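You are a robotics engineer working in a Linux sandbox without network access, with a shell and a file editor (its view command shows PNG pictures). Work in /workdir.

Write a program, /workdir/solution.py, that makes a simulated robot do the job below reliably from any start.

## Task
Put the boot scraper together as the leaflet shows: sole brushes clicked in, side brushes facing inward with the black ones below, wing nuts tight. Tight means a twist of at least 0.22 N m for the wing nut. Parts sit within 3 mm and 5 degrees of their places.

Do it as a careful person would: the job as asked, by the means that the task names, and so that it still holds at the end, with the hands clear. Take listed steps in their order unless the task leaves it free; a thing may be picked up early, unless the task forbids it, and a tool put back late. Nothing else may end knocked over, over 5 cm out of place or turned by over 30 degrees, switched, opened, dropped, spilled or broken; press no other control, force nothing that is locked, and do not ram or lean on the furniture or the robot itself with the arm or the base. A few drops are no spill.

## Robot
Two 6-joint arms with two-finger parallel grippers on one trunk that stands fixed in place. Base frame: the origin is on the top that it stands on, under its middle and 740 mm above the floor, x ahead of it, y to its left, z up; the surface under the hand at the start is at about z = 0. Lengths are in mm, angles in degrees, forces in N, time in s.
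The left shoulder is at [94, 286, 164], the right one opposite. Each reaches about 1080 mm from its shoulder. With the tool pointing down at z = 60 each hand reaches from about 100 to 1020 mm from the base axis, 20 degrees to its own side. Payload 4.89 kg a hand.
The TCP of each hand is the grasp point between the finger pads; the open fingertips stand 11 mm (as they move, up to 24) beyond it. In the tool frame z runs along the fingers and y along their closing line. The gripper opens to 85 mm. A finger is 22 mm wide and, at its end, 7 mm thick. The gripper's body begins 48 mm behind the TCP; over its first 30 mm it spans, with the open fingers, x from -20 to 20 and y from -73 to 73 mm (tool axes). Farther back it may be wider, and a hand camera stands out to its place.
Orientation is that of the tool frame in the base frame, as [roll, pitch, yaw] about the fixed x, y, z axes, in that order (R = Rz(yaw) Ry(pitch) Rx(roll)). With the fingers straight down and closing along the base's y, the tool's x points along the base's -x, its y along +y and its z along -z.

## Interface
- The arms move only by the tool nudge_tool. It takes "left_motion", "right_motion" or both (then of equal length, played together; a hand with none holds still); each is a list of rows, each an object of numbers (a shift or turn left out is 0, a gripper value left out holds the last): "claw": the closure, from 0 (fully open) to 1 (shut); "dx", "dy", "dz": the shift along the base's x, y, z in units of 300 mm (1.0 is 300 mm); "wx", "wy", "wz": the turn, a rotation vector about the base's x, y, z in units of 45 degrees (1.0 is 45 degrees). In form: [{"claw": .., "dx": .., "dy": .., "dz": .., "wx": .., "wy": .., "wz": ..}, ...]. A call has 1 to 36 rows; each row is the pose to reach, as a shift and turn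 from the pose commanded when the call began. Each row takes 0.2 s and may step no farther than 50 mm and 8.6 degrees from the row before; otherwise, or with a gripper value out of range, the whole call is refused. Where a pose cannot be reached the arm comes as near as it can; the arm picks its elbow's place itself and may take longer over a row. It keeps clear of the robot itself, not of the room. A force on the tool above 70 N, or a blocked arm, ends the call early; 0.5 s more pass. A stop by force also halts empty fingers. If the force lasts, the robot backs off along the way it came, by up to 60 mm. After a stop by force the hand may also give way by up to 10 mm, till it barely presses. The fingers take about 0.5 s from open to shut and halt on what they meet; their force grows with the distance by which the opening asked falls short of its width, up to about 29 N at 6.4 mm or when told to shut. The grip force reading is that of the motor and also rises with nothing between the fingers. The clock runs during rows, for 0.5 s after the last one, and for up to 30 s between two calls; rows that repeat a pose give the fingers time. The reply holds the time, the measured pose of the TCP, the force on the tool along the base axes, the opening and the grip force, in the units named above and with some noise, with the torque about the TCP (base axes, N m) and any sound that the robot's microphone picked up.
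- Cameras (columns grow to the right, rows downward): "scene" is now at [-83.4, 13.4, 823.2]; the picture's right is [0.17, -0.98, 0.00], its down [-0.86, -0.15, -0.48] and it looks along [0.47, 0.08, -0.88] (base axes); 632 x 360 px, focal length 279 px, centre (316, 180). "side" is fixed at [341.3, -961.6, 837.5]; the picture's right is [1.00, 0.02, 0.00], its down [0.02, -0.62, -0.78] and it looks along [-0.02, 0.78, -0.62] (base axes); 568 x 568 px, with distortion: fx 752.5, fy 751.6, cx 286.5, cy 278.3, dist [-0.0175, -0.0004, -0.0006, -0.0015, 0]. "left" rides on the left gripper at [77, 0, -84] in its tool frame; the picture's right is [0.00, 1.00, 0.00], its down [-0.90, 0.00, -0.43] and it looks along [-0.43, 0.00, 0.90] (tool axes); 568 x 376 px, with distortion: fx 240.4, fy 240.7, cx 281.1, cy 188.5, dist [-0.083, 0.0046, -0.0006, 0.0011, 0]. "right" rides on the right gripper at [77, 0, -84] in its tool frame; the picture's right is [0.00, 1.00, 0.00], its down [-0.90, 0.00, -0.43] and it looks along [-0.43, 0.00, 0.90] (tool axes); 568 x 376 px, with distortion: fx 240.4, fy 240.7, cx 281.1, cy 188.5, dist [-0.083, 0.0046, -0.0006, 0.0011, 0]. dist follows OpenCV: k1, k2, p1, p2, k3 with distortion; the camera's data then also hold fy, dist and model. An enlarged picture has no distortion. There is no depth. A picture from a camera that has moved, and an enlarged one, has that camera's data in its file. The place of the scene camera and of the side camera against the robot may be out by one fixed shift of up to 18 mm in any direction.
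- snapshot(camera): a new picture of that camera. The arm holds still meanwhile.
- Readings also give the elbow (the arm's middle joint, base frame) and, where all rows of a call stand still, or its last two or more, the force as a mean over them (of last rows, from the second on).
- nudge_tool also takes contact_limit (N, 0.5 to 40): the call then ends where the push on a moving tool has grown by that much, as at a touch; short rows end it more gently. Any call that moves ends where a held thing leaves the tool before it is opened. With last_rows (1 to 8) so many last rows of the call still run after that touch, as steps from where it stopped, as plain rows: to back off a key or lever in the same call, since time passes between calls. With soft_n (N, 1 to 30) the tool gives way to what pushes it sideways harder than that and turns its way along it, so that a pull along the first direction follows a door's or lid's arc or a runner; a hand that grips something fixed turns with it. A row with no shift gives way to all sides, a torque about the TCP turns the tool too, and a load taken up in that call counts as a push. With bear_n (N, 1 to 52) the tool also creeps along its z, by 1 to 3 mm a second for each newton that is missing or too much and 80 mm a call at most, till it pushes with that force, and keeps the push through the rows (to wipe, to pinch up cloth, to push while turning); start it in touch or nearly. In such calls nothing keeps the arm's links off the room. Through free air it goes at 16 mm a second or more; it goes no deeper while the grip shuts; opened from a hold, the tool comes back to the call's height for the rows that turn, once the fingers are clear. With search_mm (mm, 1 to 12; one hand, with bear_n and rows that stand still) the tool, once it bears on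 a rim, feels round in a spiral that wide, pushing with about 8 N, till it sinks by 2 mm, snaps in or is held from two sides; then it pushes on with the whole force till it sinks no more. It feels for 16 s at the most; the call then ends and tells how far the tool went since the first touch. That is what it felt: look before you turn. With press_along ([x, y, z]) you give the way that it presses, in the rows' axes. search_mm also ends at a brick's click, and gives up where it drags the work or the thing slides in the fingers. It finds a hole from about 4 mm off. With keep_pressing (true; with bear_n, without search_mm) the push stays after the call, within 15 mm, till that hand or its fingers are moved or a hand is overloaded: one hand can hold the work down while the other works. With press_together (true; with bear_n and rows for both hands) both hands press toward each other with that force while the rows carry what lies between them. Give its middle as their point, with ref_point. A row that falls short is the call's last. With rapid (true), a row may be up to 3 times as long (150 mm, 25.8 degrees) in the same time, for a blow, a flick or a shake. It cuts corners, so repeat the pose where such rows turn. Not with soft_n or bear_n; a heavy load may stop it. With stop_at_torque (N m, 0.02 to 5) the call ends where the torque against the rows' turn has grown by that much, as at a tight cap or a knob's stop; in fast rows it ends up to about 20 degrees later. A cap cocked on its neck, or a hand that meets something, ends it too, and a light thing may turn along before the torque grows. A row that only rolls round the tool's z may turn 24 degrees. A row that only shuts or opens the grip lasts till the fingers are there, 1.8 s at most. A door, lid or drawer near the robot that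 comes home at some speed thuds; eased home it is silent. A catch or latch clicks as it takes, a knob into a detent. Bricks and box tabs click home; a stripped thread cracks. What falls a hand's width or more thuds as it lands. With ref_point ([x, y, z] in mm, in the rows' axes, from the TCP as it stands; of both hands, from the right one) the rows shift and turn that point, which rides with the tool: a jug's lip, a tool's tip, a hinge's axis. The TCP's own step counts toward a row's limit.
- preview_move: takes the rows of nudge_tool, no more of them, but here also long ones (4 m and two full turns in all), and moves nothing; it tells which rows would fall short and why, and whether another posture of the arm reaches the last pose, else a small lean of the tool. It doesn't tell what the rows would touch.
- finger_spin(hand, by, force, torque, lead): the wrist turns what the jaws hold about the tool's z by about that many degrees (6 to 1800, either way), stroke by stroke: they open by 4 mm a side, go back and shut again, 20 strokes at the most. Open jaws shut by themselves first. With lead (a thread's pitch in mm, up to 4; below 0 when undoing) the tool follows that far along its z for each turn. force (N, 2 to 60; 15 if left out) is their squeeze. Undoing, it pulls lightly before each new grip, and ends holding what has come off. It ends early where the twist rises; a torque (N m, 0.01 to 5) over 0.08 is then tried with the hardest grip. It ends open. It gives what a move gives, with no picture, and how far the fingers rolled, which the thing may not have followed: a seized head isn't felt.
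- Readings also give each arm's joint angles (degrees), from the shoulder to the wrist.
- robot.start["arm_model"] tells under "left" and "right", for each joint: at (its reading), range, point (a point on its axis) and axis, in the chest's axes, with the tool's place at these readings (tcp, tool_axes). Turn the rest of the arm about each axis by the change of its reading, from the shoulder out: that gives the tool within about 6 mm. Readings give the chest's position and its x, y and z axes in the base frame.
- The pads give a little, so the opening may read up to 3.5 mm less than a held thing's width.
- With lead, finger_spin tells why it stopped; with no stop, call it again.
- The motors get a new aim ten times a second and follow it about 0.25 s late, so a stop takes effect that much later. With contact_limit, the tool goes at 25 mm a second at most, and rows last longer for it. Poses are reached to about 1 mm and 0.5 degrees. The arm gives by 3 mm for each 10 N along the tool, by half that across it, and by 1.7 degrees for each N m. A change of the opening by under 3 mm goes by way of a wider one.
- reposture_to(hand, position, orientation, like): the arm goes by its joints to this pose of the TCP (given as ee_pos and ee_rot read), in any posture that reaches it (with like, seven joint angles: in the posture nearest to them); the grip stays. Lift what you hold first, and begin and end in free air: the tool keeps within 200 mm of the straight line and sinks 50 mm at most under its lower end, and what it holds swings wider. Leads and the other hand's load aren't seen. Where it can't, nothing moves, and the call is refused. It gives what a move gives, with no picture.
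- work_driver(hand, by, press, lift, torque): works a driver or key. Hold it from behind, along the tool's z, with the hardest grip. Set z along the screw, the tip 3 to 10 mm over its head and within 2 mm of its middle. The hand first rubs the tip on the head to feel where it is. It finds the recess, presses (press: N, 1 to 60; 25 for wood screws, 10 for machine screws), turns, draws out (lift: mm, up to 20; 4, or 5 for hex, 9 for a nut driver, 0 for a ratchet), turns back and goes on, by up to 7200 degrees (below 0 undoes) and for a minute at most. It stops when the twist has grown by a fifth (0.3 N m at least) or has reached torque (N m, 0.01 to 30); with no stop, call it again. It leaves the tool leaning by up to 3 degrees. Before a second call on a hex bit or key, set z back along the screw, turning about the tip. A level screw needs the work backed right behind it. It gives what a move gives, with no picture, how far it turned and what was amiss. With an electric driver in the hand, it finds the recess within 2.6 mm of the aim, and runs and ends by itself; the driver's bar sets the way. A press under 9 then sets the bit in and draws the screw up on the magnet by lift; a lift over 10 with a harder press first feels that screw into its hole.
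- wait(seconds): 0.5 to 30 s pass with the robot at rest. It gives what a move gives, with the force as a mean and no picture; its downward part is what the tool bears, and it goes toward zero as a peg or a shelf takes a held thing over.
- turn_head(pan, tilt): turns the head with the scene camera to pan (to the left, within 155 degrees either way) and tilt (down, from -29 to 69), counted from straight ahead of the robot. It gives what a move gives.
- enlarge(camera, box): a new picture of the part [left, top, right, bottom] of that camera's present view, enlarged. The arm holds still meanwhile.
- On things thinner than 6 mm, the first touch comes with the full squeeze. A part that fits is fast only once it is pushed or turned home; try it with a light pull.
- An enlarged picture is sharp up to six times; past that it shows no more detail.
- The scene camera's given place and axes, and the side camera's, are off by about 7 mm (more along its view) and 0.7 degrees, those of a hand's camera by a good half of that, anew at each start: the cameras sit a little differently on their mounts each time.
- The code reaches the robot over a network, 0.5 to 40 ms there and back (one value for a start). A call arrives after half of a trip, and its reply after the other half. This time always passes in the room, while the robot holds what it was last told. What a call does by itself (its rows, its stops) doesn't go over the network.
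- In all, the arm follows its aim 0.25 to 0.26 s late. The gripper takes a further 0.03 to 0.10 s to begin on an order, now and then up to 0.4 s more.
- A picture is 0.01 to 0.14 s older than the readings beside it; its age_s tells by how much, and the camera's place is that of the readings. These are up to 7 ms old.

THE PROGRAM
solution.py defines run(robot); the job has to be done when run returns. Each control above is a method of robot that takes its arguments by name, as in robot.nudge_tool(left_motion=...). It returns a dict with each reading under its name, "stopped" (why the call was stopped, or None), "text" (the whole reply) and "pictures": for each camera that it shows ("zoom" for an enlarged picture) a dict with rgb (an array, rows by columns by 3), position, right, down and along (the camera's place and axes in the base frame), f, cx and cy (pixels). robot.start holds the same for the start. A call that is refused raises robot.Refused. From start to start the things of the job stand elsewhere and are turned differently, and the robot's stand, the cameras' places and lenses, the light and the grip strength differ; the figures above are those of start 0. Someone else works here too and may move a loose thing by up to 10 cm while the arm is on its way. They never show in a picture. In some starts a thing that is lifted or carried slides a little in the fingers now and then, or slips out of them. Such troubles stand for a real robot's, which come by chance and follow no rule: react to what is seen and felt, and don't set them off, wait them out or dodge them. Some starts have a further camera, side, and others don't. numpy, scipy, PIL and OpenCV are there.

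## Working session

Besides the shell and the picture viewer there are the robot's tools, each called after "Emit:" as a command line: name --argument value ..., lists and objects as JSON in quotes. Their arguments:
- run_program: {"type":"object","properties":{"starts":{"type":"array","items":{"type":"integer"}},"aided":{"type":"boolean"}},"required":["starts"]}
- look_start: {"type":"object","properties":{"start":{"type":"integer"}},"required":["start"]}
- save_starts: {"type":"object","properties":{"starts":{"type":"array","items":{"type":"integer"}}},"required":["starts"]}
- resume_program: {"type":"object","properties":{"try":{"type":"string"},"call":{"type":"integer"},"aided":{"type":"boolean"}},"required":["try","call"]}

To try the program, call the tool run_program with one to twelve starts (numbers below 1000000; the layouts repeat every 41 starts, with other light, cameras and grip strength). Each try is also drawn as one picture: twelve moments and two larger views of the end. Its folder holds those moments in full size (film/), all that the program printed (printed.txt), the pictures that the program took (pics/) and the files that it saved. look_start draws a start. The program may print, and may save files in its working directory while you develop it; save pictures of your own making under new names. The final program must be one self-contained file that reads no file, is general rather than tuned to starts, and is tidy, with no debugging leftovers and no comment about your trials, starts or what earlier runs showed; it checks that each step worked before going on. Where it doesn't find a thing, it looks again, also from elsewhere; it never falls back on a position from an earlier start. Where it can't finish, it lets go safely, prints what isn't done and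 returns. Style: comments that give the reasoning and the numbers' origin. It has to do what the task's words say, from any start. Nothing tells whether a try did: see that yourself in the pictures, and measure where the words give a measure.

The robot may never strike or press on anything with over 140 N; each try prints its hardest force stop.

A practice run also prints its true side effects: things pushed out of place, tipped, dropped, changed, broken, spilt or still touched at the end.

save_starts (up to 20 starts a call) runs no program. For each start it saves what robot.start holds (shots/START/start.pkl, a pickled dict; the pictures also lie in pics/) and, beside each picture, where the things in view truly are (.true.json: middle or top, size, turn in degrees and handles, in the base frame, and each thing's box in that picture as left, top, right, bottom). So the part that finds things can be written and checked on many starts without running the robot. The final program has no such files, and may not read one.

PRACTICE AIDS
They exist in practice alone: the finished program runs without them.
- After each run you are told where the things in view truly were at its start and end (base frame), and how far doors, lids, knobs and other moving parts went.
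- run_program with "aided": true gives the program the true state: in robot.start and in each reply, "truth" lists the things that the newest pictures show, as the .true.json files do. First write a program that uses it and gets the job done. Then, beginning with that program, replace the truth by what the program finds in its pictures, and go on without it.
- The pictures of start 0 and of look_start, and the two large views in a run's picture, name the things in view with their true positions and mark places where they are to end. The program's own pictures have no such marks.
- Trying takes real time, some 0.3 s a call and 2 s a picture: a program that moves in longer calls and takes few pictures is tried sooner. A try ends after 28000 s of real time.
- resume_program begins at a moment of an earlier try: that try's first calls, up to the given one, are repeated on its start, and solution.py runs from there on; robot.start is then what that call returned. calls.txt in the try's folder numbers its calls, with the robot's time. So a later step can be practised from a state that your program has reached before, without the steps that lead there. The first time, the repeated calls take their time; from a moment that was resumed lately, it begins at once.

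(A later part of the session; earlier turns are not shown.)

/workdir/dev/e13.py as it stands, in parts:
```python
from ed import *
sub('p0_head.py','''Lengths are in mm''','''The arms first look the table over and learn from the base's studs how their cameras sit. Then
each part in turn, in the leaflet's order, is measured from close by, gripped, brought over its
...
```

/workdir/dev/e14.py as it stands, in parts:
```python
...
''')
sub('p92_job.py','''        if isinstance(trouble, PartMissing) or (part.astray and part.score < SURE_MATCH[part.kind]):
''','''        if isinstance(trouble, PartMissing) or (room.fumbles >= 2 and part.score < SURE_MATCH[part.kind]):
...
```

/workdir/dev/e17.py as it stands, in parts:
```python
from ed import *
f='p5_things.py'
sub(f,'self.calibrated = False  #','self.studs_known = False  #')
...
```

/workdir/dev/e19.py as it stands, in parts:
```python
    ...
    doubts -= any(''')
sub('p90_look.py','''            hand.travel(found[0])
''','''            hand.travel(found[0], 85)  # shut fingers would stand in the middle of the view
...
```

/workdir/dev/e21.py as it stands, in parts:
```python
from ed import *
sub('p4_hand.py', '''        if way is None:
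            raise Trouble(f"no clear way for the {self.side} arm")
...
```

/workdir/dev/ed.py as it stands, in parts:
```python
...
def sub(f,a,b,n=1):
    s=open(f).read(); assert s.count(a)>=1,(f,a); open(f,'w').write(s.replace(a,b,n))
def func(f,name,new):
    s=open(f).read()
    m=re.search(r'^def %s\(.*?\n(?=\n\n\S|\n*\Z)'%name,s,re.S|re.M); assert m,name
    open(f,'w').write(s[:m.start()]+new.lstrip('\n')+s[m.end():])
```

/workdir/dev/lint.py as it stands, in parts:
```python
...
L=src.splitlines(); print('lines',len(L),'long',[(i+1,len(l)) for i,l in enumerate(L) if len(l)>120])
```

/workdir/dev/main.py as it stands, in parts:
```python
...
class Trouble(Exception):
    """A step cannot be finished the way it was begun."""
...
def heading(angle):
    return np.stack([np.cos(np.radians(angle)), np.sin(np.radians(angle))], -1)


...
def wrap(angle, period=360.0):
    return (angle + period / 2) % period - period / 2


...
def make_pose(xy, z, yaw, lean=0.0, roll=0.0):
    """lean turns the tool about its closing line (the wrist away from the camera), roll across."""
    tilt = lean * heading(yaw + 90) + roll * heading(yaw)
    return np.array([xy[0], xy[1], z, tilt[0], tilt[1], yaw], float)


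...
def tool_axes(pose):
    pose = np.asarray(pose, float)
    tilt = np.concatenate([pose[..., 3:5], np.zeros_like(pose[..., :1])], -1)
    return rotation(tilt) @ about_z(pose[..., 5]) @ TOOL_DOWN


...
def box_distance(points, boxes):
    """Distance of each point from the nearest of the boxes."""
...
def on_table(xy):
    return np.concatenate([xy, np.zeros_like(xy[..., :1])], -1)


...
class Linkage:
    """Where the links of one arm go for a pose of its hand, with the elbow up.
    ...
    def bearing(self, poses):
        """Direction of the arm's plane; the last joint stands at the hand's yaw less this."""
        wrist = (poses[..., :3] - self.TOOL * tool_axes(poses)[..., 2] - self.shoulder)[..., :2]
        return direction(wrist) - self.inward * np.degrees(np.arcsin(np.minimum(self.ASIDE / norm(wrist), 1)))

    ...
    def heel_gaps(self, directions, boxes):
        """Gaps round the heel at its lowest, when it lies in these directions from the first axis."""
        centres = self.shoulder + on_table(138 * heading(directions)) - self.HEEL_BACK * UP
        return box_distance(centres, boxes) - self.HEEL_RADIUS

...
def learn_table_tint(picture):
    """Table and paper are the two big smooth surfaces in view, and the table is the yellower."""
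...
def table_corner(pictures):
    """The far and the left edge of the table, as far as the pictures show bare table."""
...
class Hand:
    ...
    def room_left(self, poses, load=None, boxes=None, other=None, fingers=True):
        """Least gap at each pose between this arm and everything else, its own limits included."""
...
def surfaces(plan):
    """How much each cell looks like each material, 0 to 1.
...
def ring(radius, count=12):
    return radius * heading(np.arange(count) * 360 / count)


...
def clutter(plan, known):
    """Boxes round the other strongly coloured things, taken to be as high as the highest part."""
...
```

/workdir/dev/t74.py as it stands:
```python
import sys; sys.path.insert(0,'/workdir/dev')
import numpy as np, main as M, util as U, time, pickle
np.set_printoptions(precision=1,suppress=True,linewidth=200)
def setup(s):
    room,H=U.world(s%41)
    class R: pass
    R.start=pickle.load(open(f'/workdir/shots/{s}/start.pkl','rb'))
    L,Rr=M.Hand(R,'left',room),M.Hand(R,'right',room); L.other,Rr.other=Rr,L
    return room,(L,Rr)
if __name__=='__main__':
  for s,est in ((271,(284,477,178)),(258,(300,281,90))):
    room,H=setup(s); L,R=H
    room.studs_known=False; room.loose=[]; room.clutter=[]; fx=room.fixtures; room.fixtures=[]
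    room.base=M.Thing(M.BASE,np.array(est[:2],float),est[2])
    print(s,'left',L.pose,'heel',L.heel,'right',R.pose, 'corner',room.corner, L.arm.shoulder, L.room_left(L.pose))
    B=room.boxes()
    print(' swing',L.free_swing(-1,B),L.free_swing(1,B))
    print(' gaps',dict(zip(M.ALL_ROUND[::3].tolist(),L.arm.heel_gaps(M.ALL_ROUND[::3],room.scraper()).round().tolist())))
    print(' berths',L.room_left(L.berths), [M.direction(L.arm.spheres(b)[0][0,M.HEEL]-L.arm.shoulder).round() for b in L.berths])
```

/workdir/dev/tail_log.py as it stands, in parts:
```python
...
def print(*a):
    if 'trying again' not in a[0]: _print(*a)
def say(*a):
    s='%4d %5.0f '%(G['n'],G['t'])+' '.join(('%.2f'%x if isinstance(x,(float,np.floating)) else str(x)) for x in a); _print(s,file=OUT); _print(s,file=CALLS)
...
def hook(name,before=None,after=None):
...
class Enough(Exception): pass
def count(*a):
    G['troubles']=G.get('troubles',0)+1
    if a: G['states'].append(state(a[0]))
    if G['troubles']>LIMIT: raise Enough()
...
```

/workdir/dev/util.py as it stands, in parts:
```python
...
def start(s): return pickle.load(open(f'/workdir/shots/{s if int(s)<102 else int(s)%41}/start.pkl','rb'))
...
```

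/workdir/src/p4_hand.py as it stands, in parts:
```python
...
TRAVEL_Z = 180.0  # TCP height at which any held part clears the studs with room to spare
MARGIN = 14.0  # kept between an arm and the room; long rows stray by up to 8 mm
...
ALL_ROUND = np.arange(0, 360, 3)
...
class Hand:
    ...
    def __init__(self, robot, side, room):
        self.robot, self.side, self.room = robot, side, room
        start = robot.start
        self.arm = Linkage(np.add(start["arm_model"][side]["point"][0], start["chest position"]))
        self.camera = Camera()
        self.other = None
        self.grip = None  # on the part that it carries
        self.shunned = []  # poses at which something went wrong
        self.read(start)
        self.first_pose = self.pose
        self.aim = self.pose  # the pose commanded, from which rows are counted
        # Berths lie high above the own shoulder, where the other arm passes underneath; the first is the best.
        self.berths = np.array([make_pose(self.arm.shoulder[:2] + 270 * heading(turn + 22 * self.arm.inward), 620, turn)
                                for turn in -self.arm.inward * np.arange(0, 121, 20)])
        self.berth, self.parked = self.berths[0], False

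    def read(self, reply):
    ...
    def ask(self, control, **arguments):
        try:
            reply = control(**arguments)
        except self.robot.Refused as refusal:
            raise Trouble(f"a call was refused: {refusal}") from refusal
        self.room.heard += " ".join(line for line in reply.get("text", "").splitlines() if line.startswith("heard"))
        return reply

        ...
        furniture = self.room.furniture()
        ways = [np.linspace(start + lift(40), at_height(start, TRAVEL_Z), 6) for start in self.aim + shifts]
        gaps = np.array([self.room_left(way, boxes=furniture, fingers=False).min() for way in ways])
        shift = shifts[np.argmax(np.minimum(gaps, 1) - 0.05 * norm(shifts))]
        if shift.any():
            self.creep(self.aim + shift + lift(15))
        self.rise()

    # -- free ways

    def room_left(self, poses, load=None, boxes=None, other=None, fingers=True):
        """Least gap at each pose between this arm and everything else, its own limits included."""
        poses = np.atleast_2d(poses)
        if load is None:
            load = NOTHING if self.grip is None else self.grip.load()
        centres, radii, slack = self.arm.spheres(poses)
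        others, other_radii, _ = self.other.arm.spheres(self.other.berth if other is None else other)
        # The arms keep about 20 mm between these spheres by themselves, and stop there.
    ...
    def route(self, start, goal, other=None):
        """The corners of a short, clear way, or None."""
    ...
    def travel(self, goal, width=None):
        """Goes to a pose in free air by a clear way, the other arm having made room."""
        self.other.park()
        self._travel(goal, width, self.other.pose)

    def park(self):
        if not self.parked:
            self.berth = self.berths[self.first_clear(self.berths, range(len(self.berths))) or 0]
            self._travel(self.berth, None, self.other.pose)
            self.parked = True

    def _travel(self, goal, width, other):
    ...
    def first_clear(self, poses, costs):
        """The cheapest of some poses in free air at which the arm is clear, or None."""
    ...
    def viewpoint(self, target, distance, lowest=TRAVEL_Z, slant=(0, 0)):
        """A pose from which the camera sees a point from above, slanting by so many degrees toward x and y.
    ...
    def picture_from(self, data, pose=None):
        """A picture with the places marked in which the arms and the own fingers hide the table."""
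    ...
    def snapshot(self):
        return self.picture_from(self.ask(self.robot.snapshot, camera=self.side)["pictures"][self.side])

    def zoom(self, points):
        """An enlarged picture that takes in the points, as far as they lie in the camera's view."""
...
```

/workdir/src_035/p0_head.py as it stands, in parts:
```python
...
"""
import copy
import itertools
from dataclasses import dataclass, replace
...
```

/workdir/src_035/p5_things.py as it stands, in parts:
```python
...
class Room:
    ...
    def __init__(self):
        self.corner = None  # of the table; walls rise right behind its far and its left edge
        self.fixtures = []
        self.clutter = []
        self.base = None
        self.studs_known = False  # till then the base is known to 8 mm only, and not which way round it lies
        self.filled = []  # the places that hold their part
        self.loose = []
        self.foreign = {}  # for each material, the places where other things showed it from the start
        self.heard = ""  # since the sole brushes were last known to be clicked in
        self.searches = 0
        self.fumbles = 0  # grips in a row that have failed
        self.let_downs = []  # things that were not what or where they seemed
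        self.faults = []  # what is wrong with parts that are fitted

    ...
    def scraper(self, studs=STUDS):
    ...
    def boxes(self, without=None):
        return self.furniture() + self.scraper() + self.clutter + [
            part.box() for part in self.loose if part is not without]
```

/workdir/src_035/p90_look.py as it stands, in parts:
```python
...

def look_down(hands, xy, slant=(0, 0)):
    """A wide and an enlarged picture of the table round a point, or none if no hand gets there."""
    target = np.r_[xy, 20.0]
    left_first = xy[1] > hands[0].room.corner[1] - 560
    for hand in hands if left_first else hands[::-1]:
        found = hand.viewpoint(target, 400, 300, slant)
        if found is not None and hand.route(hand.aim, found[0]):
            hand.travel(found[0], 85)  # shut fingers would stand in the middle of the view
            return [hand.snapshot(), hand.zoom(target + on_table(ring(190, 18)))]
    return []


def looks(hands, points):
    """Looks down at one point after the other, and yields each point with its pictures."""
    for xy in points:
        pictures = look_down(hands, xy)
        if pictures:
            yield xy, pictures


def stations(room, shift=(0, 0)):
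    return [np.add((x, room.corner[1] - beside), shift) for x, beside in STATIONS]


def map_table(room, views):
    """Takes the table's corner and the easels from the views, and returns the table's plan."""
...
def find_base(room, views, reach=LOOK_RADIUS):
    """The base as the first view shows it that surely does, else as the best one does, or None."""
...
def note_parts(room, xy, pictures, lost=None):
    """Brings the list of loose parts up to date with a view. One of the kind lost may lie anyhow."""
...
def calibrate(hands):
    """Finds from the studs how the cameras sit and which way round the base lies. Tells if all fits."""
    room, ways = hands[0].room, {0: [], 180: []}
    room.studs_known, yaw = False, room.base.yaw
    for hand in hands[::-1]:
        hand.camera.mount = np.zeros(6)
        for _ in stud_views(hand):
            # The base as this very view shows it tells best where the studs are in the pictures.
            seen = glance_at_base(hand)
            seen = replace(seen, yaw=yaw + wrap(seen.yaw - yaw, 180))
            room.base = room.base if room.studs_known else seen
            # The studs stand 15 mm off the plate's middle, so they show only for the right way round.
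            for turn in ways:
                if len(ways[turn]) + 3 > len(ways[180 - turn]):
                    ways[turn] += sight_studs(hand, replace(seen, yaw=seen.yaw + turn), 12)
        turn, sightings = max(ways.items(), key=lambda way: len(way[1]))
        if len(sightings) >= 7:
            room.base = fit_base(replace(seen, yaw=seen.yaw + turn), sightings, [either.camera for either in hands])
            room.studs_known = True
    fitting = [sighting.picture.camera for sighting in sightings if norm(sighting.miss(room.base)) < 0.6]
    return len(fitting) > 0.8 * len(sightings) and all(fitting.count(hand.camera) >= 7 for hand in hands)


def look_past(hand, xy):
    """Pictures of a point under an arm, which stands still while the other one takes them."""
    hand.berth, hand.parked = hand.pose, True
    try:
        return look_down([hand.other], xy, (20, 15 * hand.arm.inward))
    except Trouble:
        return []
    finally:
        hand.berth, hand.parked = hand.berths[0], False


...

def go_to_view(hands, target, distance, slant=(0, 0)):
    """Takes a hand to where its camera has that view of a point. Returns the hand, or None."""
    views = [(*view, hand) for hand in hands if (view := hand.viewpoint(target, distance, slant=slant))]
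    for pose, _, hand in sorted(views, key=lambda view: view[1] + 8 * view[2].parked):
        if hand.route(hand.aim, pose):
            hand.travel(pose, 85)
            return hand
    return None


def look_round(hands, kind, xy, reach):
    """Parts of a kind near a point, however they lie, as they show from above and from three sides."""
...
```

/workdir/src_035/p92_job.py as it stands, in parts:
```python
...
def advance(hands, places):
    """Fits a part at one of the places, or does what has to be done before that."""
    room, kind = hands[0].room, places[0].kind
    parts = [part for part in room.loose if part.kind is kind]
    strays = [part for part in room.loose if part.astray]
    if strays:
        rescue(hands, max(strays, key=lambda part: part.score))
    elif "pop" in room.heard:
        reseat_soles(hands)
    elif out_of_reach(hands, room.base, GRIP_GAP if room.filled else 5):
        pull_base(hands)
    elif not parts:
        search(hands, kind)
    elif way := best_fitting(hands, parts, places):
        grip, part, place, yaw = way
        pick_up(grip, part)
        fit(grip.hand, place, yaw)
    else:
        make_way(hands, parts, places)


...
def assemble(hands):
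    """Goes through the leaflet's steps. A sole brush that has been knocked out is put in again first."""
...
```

```bash
cd /workdir/dev; cat > e22.py <<'EOF'
from ed import *
sub('p4_hand.py', '''        self.berths = np.array([make_pose(self.arm.shoulder[:2] + 270 * heading(turn + 22 * self.arm.inward), 620, turn)
                                for turn in -self.arm.inward * np.arange(0, 121, 20)])
''', '''        self.berths = np.array([make_pose(self.arm.shoulder[:2] + out * heading(turn + 22 * self.arm.inward), 620, turn)
                                for out in (270, 215) for turn in -self.arm.inward * np.arange(0, 141, 20)])
''')
sub('p4_hand.py', '''    def park(self):
        if not self.parked:
            self.berth = self.berths[self.first_clear(self.berths, range(len(self.berths))) or 0]
            self._travel(self.berth, None, self.other.pose)
            self.parked = True
''', '''    def choose_berth(self):
        """The best berth that the arm can swing to. Without one it stays where it is."""
        best = self.first_clear(self.berths, range(len(self.berths)))
        self.berth = self.pose if best is None else self.berths[best]

    def park(self):
        if not self.parked:
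            self.choose_berth()
            self._travel(self.berth, None, self.other.pose)
            self.parked = True
''')
sub('p4_hand.py', '''    # -- free ways
''', '''    def take_posture(self):
        """An arm may start with its shoulder or wrist the other way round than the linkage has them."""
        for berth in self.berths:
            joints = self.reply[self.side + "_joint angles"]
            if abs(wrap(joints[0] - self.arm.inward * self.arm.bearing(self.pose))) < 10 and joints[5] > 0:
                return
            usual = [float(self.arm.inward * self.arm.bearing(berth)), -17, 0, 60, 42, 90, 0]  # as read at a berth
            turn = Rotation.from_matrix(tool_axes(berth)).as_euler("xyz", degrees=True)
            with contextlib.suppress(Trouble):
                self.read(self.ask(self.robot.reposture_to, hand=self.side, position=berth[:3].tolist(),
                                   orientation=turn.tolist(), like=usual))
            self.aim = self.pose
        raise Trouble(f"the {self.side} arm does not get into its working posture")

    # -- free ways

    def hemmed_in(self):
        """Whether the scraper stands in the way of the arm's heel."""
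        return self.room.base is not None and self.arm.heel_gaps(ALL_ROUND, self.room.scraper()).min() < 3
''')
sub('p0_head.py', 'import copy\n', 'import contextlib\nimport copy\n')
sub('p5_things.py', '''        self.filled = []''', '''        self.half_seen = False  # an arm was hemmed in while the table was looked over
        self.filled = []''')
func('p90_look.py', 'look_down', '''
def go_to_view(hands, target, distance, slant=(0, 0), lowest=TRAVEL_Z, favourite=None):
    """Takes a hand to where its camera has that view of a point. Returns the hand, or None."""
    views = [(*view, hand) for hand in hands if (view := hand.viewpoint(target, distance, lowest, slant))]
    for pose, _, hand in sorted(views, key=lambda view: view[1] + 8 * view[2].parked - 22 * (view[2] is favourite)):
        if hand.route(hand.aim, pose):
            hand.travel(pose, 85)  # shut fingers would stand in the middle of the view
            return hand
    return None


def look_down(hands, xy, slant=(0, 0)):
    """A wide and an enlarged picture of the table round a point, or none if no hand gets there."""
    target, nearer = np.r_[xy, 20.0], hands[0 if xy[1] > hands[0].room.corner[1] - 560 else -1]
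    if hand := go_to_view(hands, target, 400, slant, 300, nearer):
        return [hand.snapshot(), hand.zoom(target + on_table(ring(190, 18)))]
    return []
''')
sub('p90_look.py', '''def go_to_view(hands, target, distance, slant=(0, 0)):
    """Takes a hand to where its camera has that view of a point. Returns the hand, or None."""
    views = [(*view, hand) for hand in hands if (view := hand.viewpoint(target, distance, slant=slant))]
    for pose, _, hand in sorted(views, key=lambda view: view[1] + 8 * view[2].parked):
        if hand.route(hand.aim, pose):
            hand.travel(pose, 85)
            return hand
    return None


''', '')
sub('p90_look.py', '''    return len(fitting) > 0.8 * len(sightings) and all(fitting.count(hand.camera) >= 7 for hand in hands)
''', '''    known = [fitting.count(hand.camera) >= 7 or hand.hemmed_in() for hand in hands]  # that one gets its turn later
    return room.studs_known and len(fitting) > 0.8 * len(sightings) and all(known)
''')
sub('p90_look.py', '''        hand.berth, hand.parked = hand.berths[0], False
''', '''        hand.parked = False
''')
func('p90_look.py', 'survey', '''
def first_look(hands):
    """Learns what has to be known before the arms swing."""
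    room, left = hands[0].room, hands[0]
    first = [hand.picture_from(hand.robot.start["pictures"][hand.side]) for hand in hands]
    for picture in first:
        learn_table_tint(picture)
    room.corner = table_corner(first)
    for hand in hands:
        hand.take_posture()
    # The kit lies on the left, and its studs may stand beside that arm's heel.
    ahead = left.arm.shoulder[:2] + [200, 0]
    room.base = find_base(room, [(ahead, first[:1] + look_past(left, ahead))])
    left.choose_berth()


def survey(hands):
    """Looks over the whole table for the base, the parts and all else that lies there."""
    room, hemmed_in = hands[0].room, any(hand.hemmed_in() for hand in hands)
    for shift in ((0, 0), (40, -50), (-40, 50)):
        try:
            views = list(looks(hands, stations(room, shift)))
            map_table(room, views)
            room.base = find_base(room, views) or room.base
            if room.base and (calibrate(hands) or calibrate(hands)):
                break
        except Trouble as trouble:
            print(f"{trouble}; trying again")
    else:
        raise Trouble("the base and its studs were not found")
    plan = map_table(room, views)  # once more, now that the cameras are known
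    room.loose, room.half_seen = [], hemmed_in or any(hand.hemmed_in() for hand in hands)
    for view in views:
        note_parts(room, *view)
    elsewhere = plan.seen & (box_distance(on_table(plan.xy), room.boxes()) > 25)
    room.foreign = {material: plan.xy[elsewhere & (share > 0.7)] for material, share in surfaces(plan).items()}
    room.clutter = clutter(plan, room.boxes())
''')
EOF
python3 e22.py; cd ..; cat src/p0_head.py; grep -n "def fit_base" -A28 src/p7_fit.py
```

```text
"""Puts the boot scraper together with two arms, seeing only through the hand cameras.

The arms first look the table over and learn from the base's studs how their cameras sit. Then
each part in turn, in the leaflet's order, is measured from close by, gripped, brought over its
place by the studs and lowered by feel. What tells that a step has worked is the snap of a sole
brush, the height at which a part comes to rest, and the twist on a wing nut. A part that has
been moved or has fallen is looked for, stood up on the table again, and fitted from there.

Lengths are in mm, angles in degrees, forces in N. A pose of a hand is six numbers: the TCP,
the tool's tilt from straight down (a rotation vector about x and y) and its yaw. At yaw 0 the
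fingers close along y and the hand camera is on the robot's side of them.
"""
import contextlib
import copy
import itertools
from dataclasses import dataclass, replace

import cv2
import numpy as np
from scipy import ndimage
from scipy.optimize import least_squares
from scipy.spatial.transform import Rotation
from scipy.stats import theilslopes

cv2.setNumThreads(1)
127:def fit_base(base, sightings, cameras=()):
128-    """The base where the sightings put it. Cameras that are named have their mounts fitted too."""
129-    def moved(change):
130-        for i, camera in enumerate(cameras):
131-            camera.mount = change[4 + 6 * i:10 + 6 * i]
132-        return replace(base, xy=base.xy + change[:2], yaw=base.yaw + change[2], z=base.z + change[3])
133-
134-    # What to expect: a mount is out by 4 mm and half a degree, a sighting by 0.15 mm.
135-    leeway = np.r_[50, 50, 10, 1 if cameras else 0.01, np.tile([4, 4, 4, 0.5, 0.5, 0.5], len(cameras))]
136-
137-    def misses(change):
138-        trial = moved(change)
139-        return np.concatenate([sighting.miss(trial) for sighting in sightings] + [0.15 * change / leeway])
140-
141-    change = np.zeros(len(leeway))
142-    for loss, scale in (("soft_l1", 1.0), ("cauchy", 0.3)):
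143-        change = least_squares(misses, change, loss=loss, f_scale=scale, x_scale=leeway).x
144-    return moved(change)
```

```bash
cd /workdir/dev; cat > e23.py <<'EOF'
from ed import *
sub('p90_look.py', '''    room.loose, room.half_seen = [], hemmed_in or any(hand.hemmed_in() for hand in hands)
''', '''    room.loose, room.clutter = [], []
    room.half_seen = hemmed_in or any(hand.hemmed_in() for hand in hands)
''')
sub('p92_job.py', '''    elif not parts:
''', '''    elif room.half_seen:
        survey(hands)
    elif not parts:
''')
sub('p92_job.py', '''        survey(hands)
        assemble(hands)
''', '''        first_look(hands)
        survey(hands)
        assemble(hands)
''')
EOF
python3 e23.py; cat > tail_heel_x.py <<'EOF'
def _stop(*a): raise Enough()
hook('fit',after=_stop); MAXT=600
_run2=run
def run(robot):
    x=robot.start['left_ee_pos'][0]
    if min(abs(x-146.7),abs(x-148.0),abs(x-145.4))<0.3 and robot.start['left_ee_pos'][1]<700: Linkage.HEEL_RADIUS=82.0; say('big heel')
    _run2(robot)
EOF
cat tail_log.py tail_heel_x.py > tail_heel.py; cd ..; dev/build.sh tail_heel.py; python3 dev/lint.py | tail -2; cat > dev/t75.py <<'EOF'
import sys; sys.path.insert(0,'/workdir/dev')
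import numpy as np, pickle, glob, main as M, time
from t74 import setup
np.set_printoptions(precision=0,suppress=True,linewidth=200)
for s in (258,832,94,873,3,85,100,847,68,888,969,18,838,53):
    room,(L,R)=setup(s); room.studs_known=False; room.loose=[]; room.fixtures=[]; room.clutter=[]
    L.choose_berth(); t=time.time()
    print(s,s%41,(L.room_left(L.berths)>=18).astype(int),L.berth,L.route(L.aim,L.berth,R.pose) is not None,'%.1f'%(time.time()-t))
EOF
python3 dev/t75.py
```

```text
undefined []
lines 2384 long []
258 12 [0 0 0 0 0 0 0 1 0 0 0 0 1 1 1 1] [-67. 658. 620.  -0.   0. 140.] False 1.9
832 12 [0 0 0 0 0 0 0 1 0 0 0 0 1 1 1 1] [-67. 658. 620.  -0.   0. 140.] False 1.1
94 12 [0 0 0 0 0 0 0 1 0 0 0 0 1 1 1 1] [-67. 658. 620.  -0.   0. 140.] False 1.1
873 12 [0 0 0 0 0 0 0 1 0 0 0 0 1 1 1 1] [-67. 658. 620.  -0.   0. 140.] False 1.1
3 3 [0 0 0 0 0 1 1 1 0 0 0 0 0 1 1 1] [116. 684. 620.  -0.   0. 100.] True 0.0
85 3 [0 0 0 0 0 1 1 1 0 0 0 0 0 1 1 1] [116. 684. 620.  -0.   0. 100.] True 0.0
100 18 [0 0 0 1 1 0 0 0 0 0 0 1 0 0 0 0] [273. 586. 620.   0.   0.  60.] True 0.0
847 27 [0 0 0 1 0 0 0 0 0 0 0 1 0 0 0 0] [273. 587. 620.   0.   0.  60.] True 0.0
68 27 [0 0 0 1 1 0 0 0 0 0 1 1 0 0 0 0] [273. 586. 620.   0.   0.  60.] True 0.0
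888 27 [0 0 0 1 1 0 0 0 0 0 1 1 0 0 0 0] [273. 586. 620.   0.   0.  60.] True 0.0
969 26 [1 1 1 1 1 0 0 0 1 1 1 1 1 0 0 0] [310. 319. 620.   0.   0.   0.] True 0.0
18 18 [1 1 1 1 1 0 0 0 1 1 1 1 1 0 0 0] [310. 319. 620.   0.   0.   0.] True 0.2
838 18 [1 1 1 1 1 1 1 1 1 1 1 1 1 1 1 1] [310. 319. 620.   0.   0.   0.] True 0.2
53 12 [1 1 1 1 1 0 0 1 1 1 1 1 1 1 1 1] [310. 319. 620.   0.   0.   0.] True 0.0
```

```bash
cd /workdir/dev; cat > e24.py <<'EOF'
from ed import *
sub('p4_hand.py', '''for out in (270, 215) for turn in -self.arm.inward * np.arange(0, 141, 20)])''', '''for turn in -self.arm.inward * np.arange(0, 121, 20) for out in (270, 215)])''')
sub('p4_hand.py', '''        """The best berth that the arm can swing to. Without one it stays where it is."""
        best = self.first_clear(self.berths, range(len(self.berths)))
        self.berth = self.pose if best is None else self.berths[best]
''', '''        """The best berth that the arm has a way to. Without one it stays where it is."""
        clear = self.berths[self.room_left(self.berths) >= MARGIN + 4]
        self.berth = next((berth for berth in clear[:4] if self.route(self.aim, berth)), self.pose)
''')
EOF
python3 e24.py; cd ..;  dev/build.sh tail_heel.py; python3 dev/lint.py | tail -2; python3 dev/t75.py
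```

```text
undefined []
lines 2384 long []
258 12 [0 0 0 0 0 0 0 0 0 1 0 1 0 1] [174. 602. 620.   0.   0.  80.] True 0.0
832 12 [0 0 0 0 0 0 0 0 0 1 0 1 0 1] [174. 602. 620.   0.   0.  80.] True 0.0
94 12 [0 0 0 0 0 0 0 0 0 1 0 1 0 1] [174. 602. 620.   0.   0.  80.] True 0.0
873 12 [0 0 0 0 0 0 0 0 0 1 0 1 0 1] [174. 602. 620.   0.   0.  80.] True 0.0
3 3 [0 0 0 0 0 0 0 0 0 0 1 1 1 1] [116. 684. 620.  -0.   0. 100.] True 0.0
85 3 [0 0 0 0 0 0 0 0 0 0 1 1 1 1] [116. 684. 620.  -0.   0. 100.] True 0.0
100 18 [0 0 0 0 0 0 1 1 1 0 0 0 0 0] [273. 586. 620.   0.   0.  60.] True 0.0
847 27 [0 0 0 0 0 0 1 1 0 0 0 0 0 0] [273. 587. 620.   0.   0.  60.] True 0.0
68 27 [0 0 0 0 0 1 1 1 1 0 0 0 0 0] [264. 486. 620.   0.   0.  40.] True 0.0
888 27 [0 0 0 0 0 1 1 1 1 0 0 0 0 0] [264. 486. 620.   0.   0.  40.] True 0.0
969 26 [1 1 1 1 1 1 1 1 1 1 0 0 0 0] [310. 319. 620.   0.   0.   0.] True 0.0
18 18 [1 1 1 1 1 1 1 1 1 1 0 0 0 0] [310. 319. 620.   0.   0.   0.] True 0.3
838 18 [1 1 1 1 1 1 1 1 1 1 1 1 1 1] [310. 319. 620.   0.   0.   0.] True 0.2
53 12 [1 1 1 1 1 1 1 1 1 1 0 1 0 1] [310. 319. 620.   0.   0.   0.] True 0.0
```

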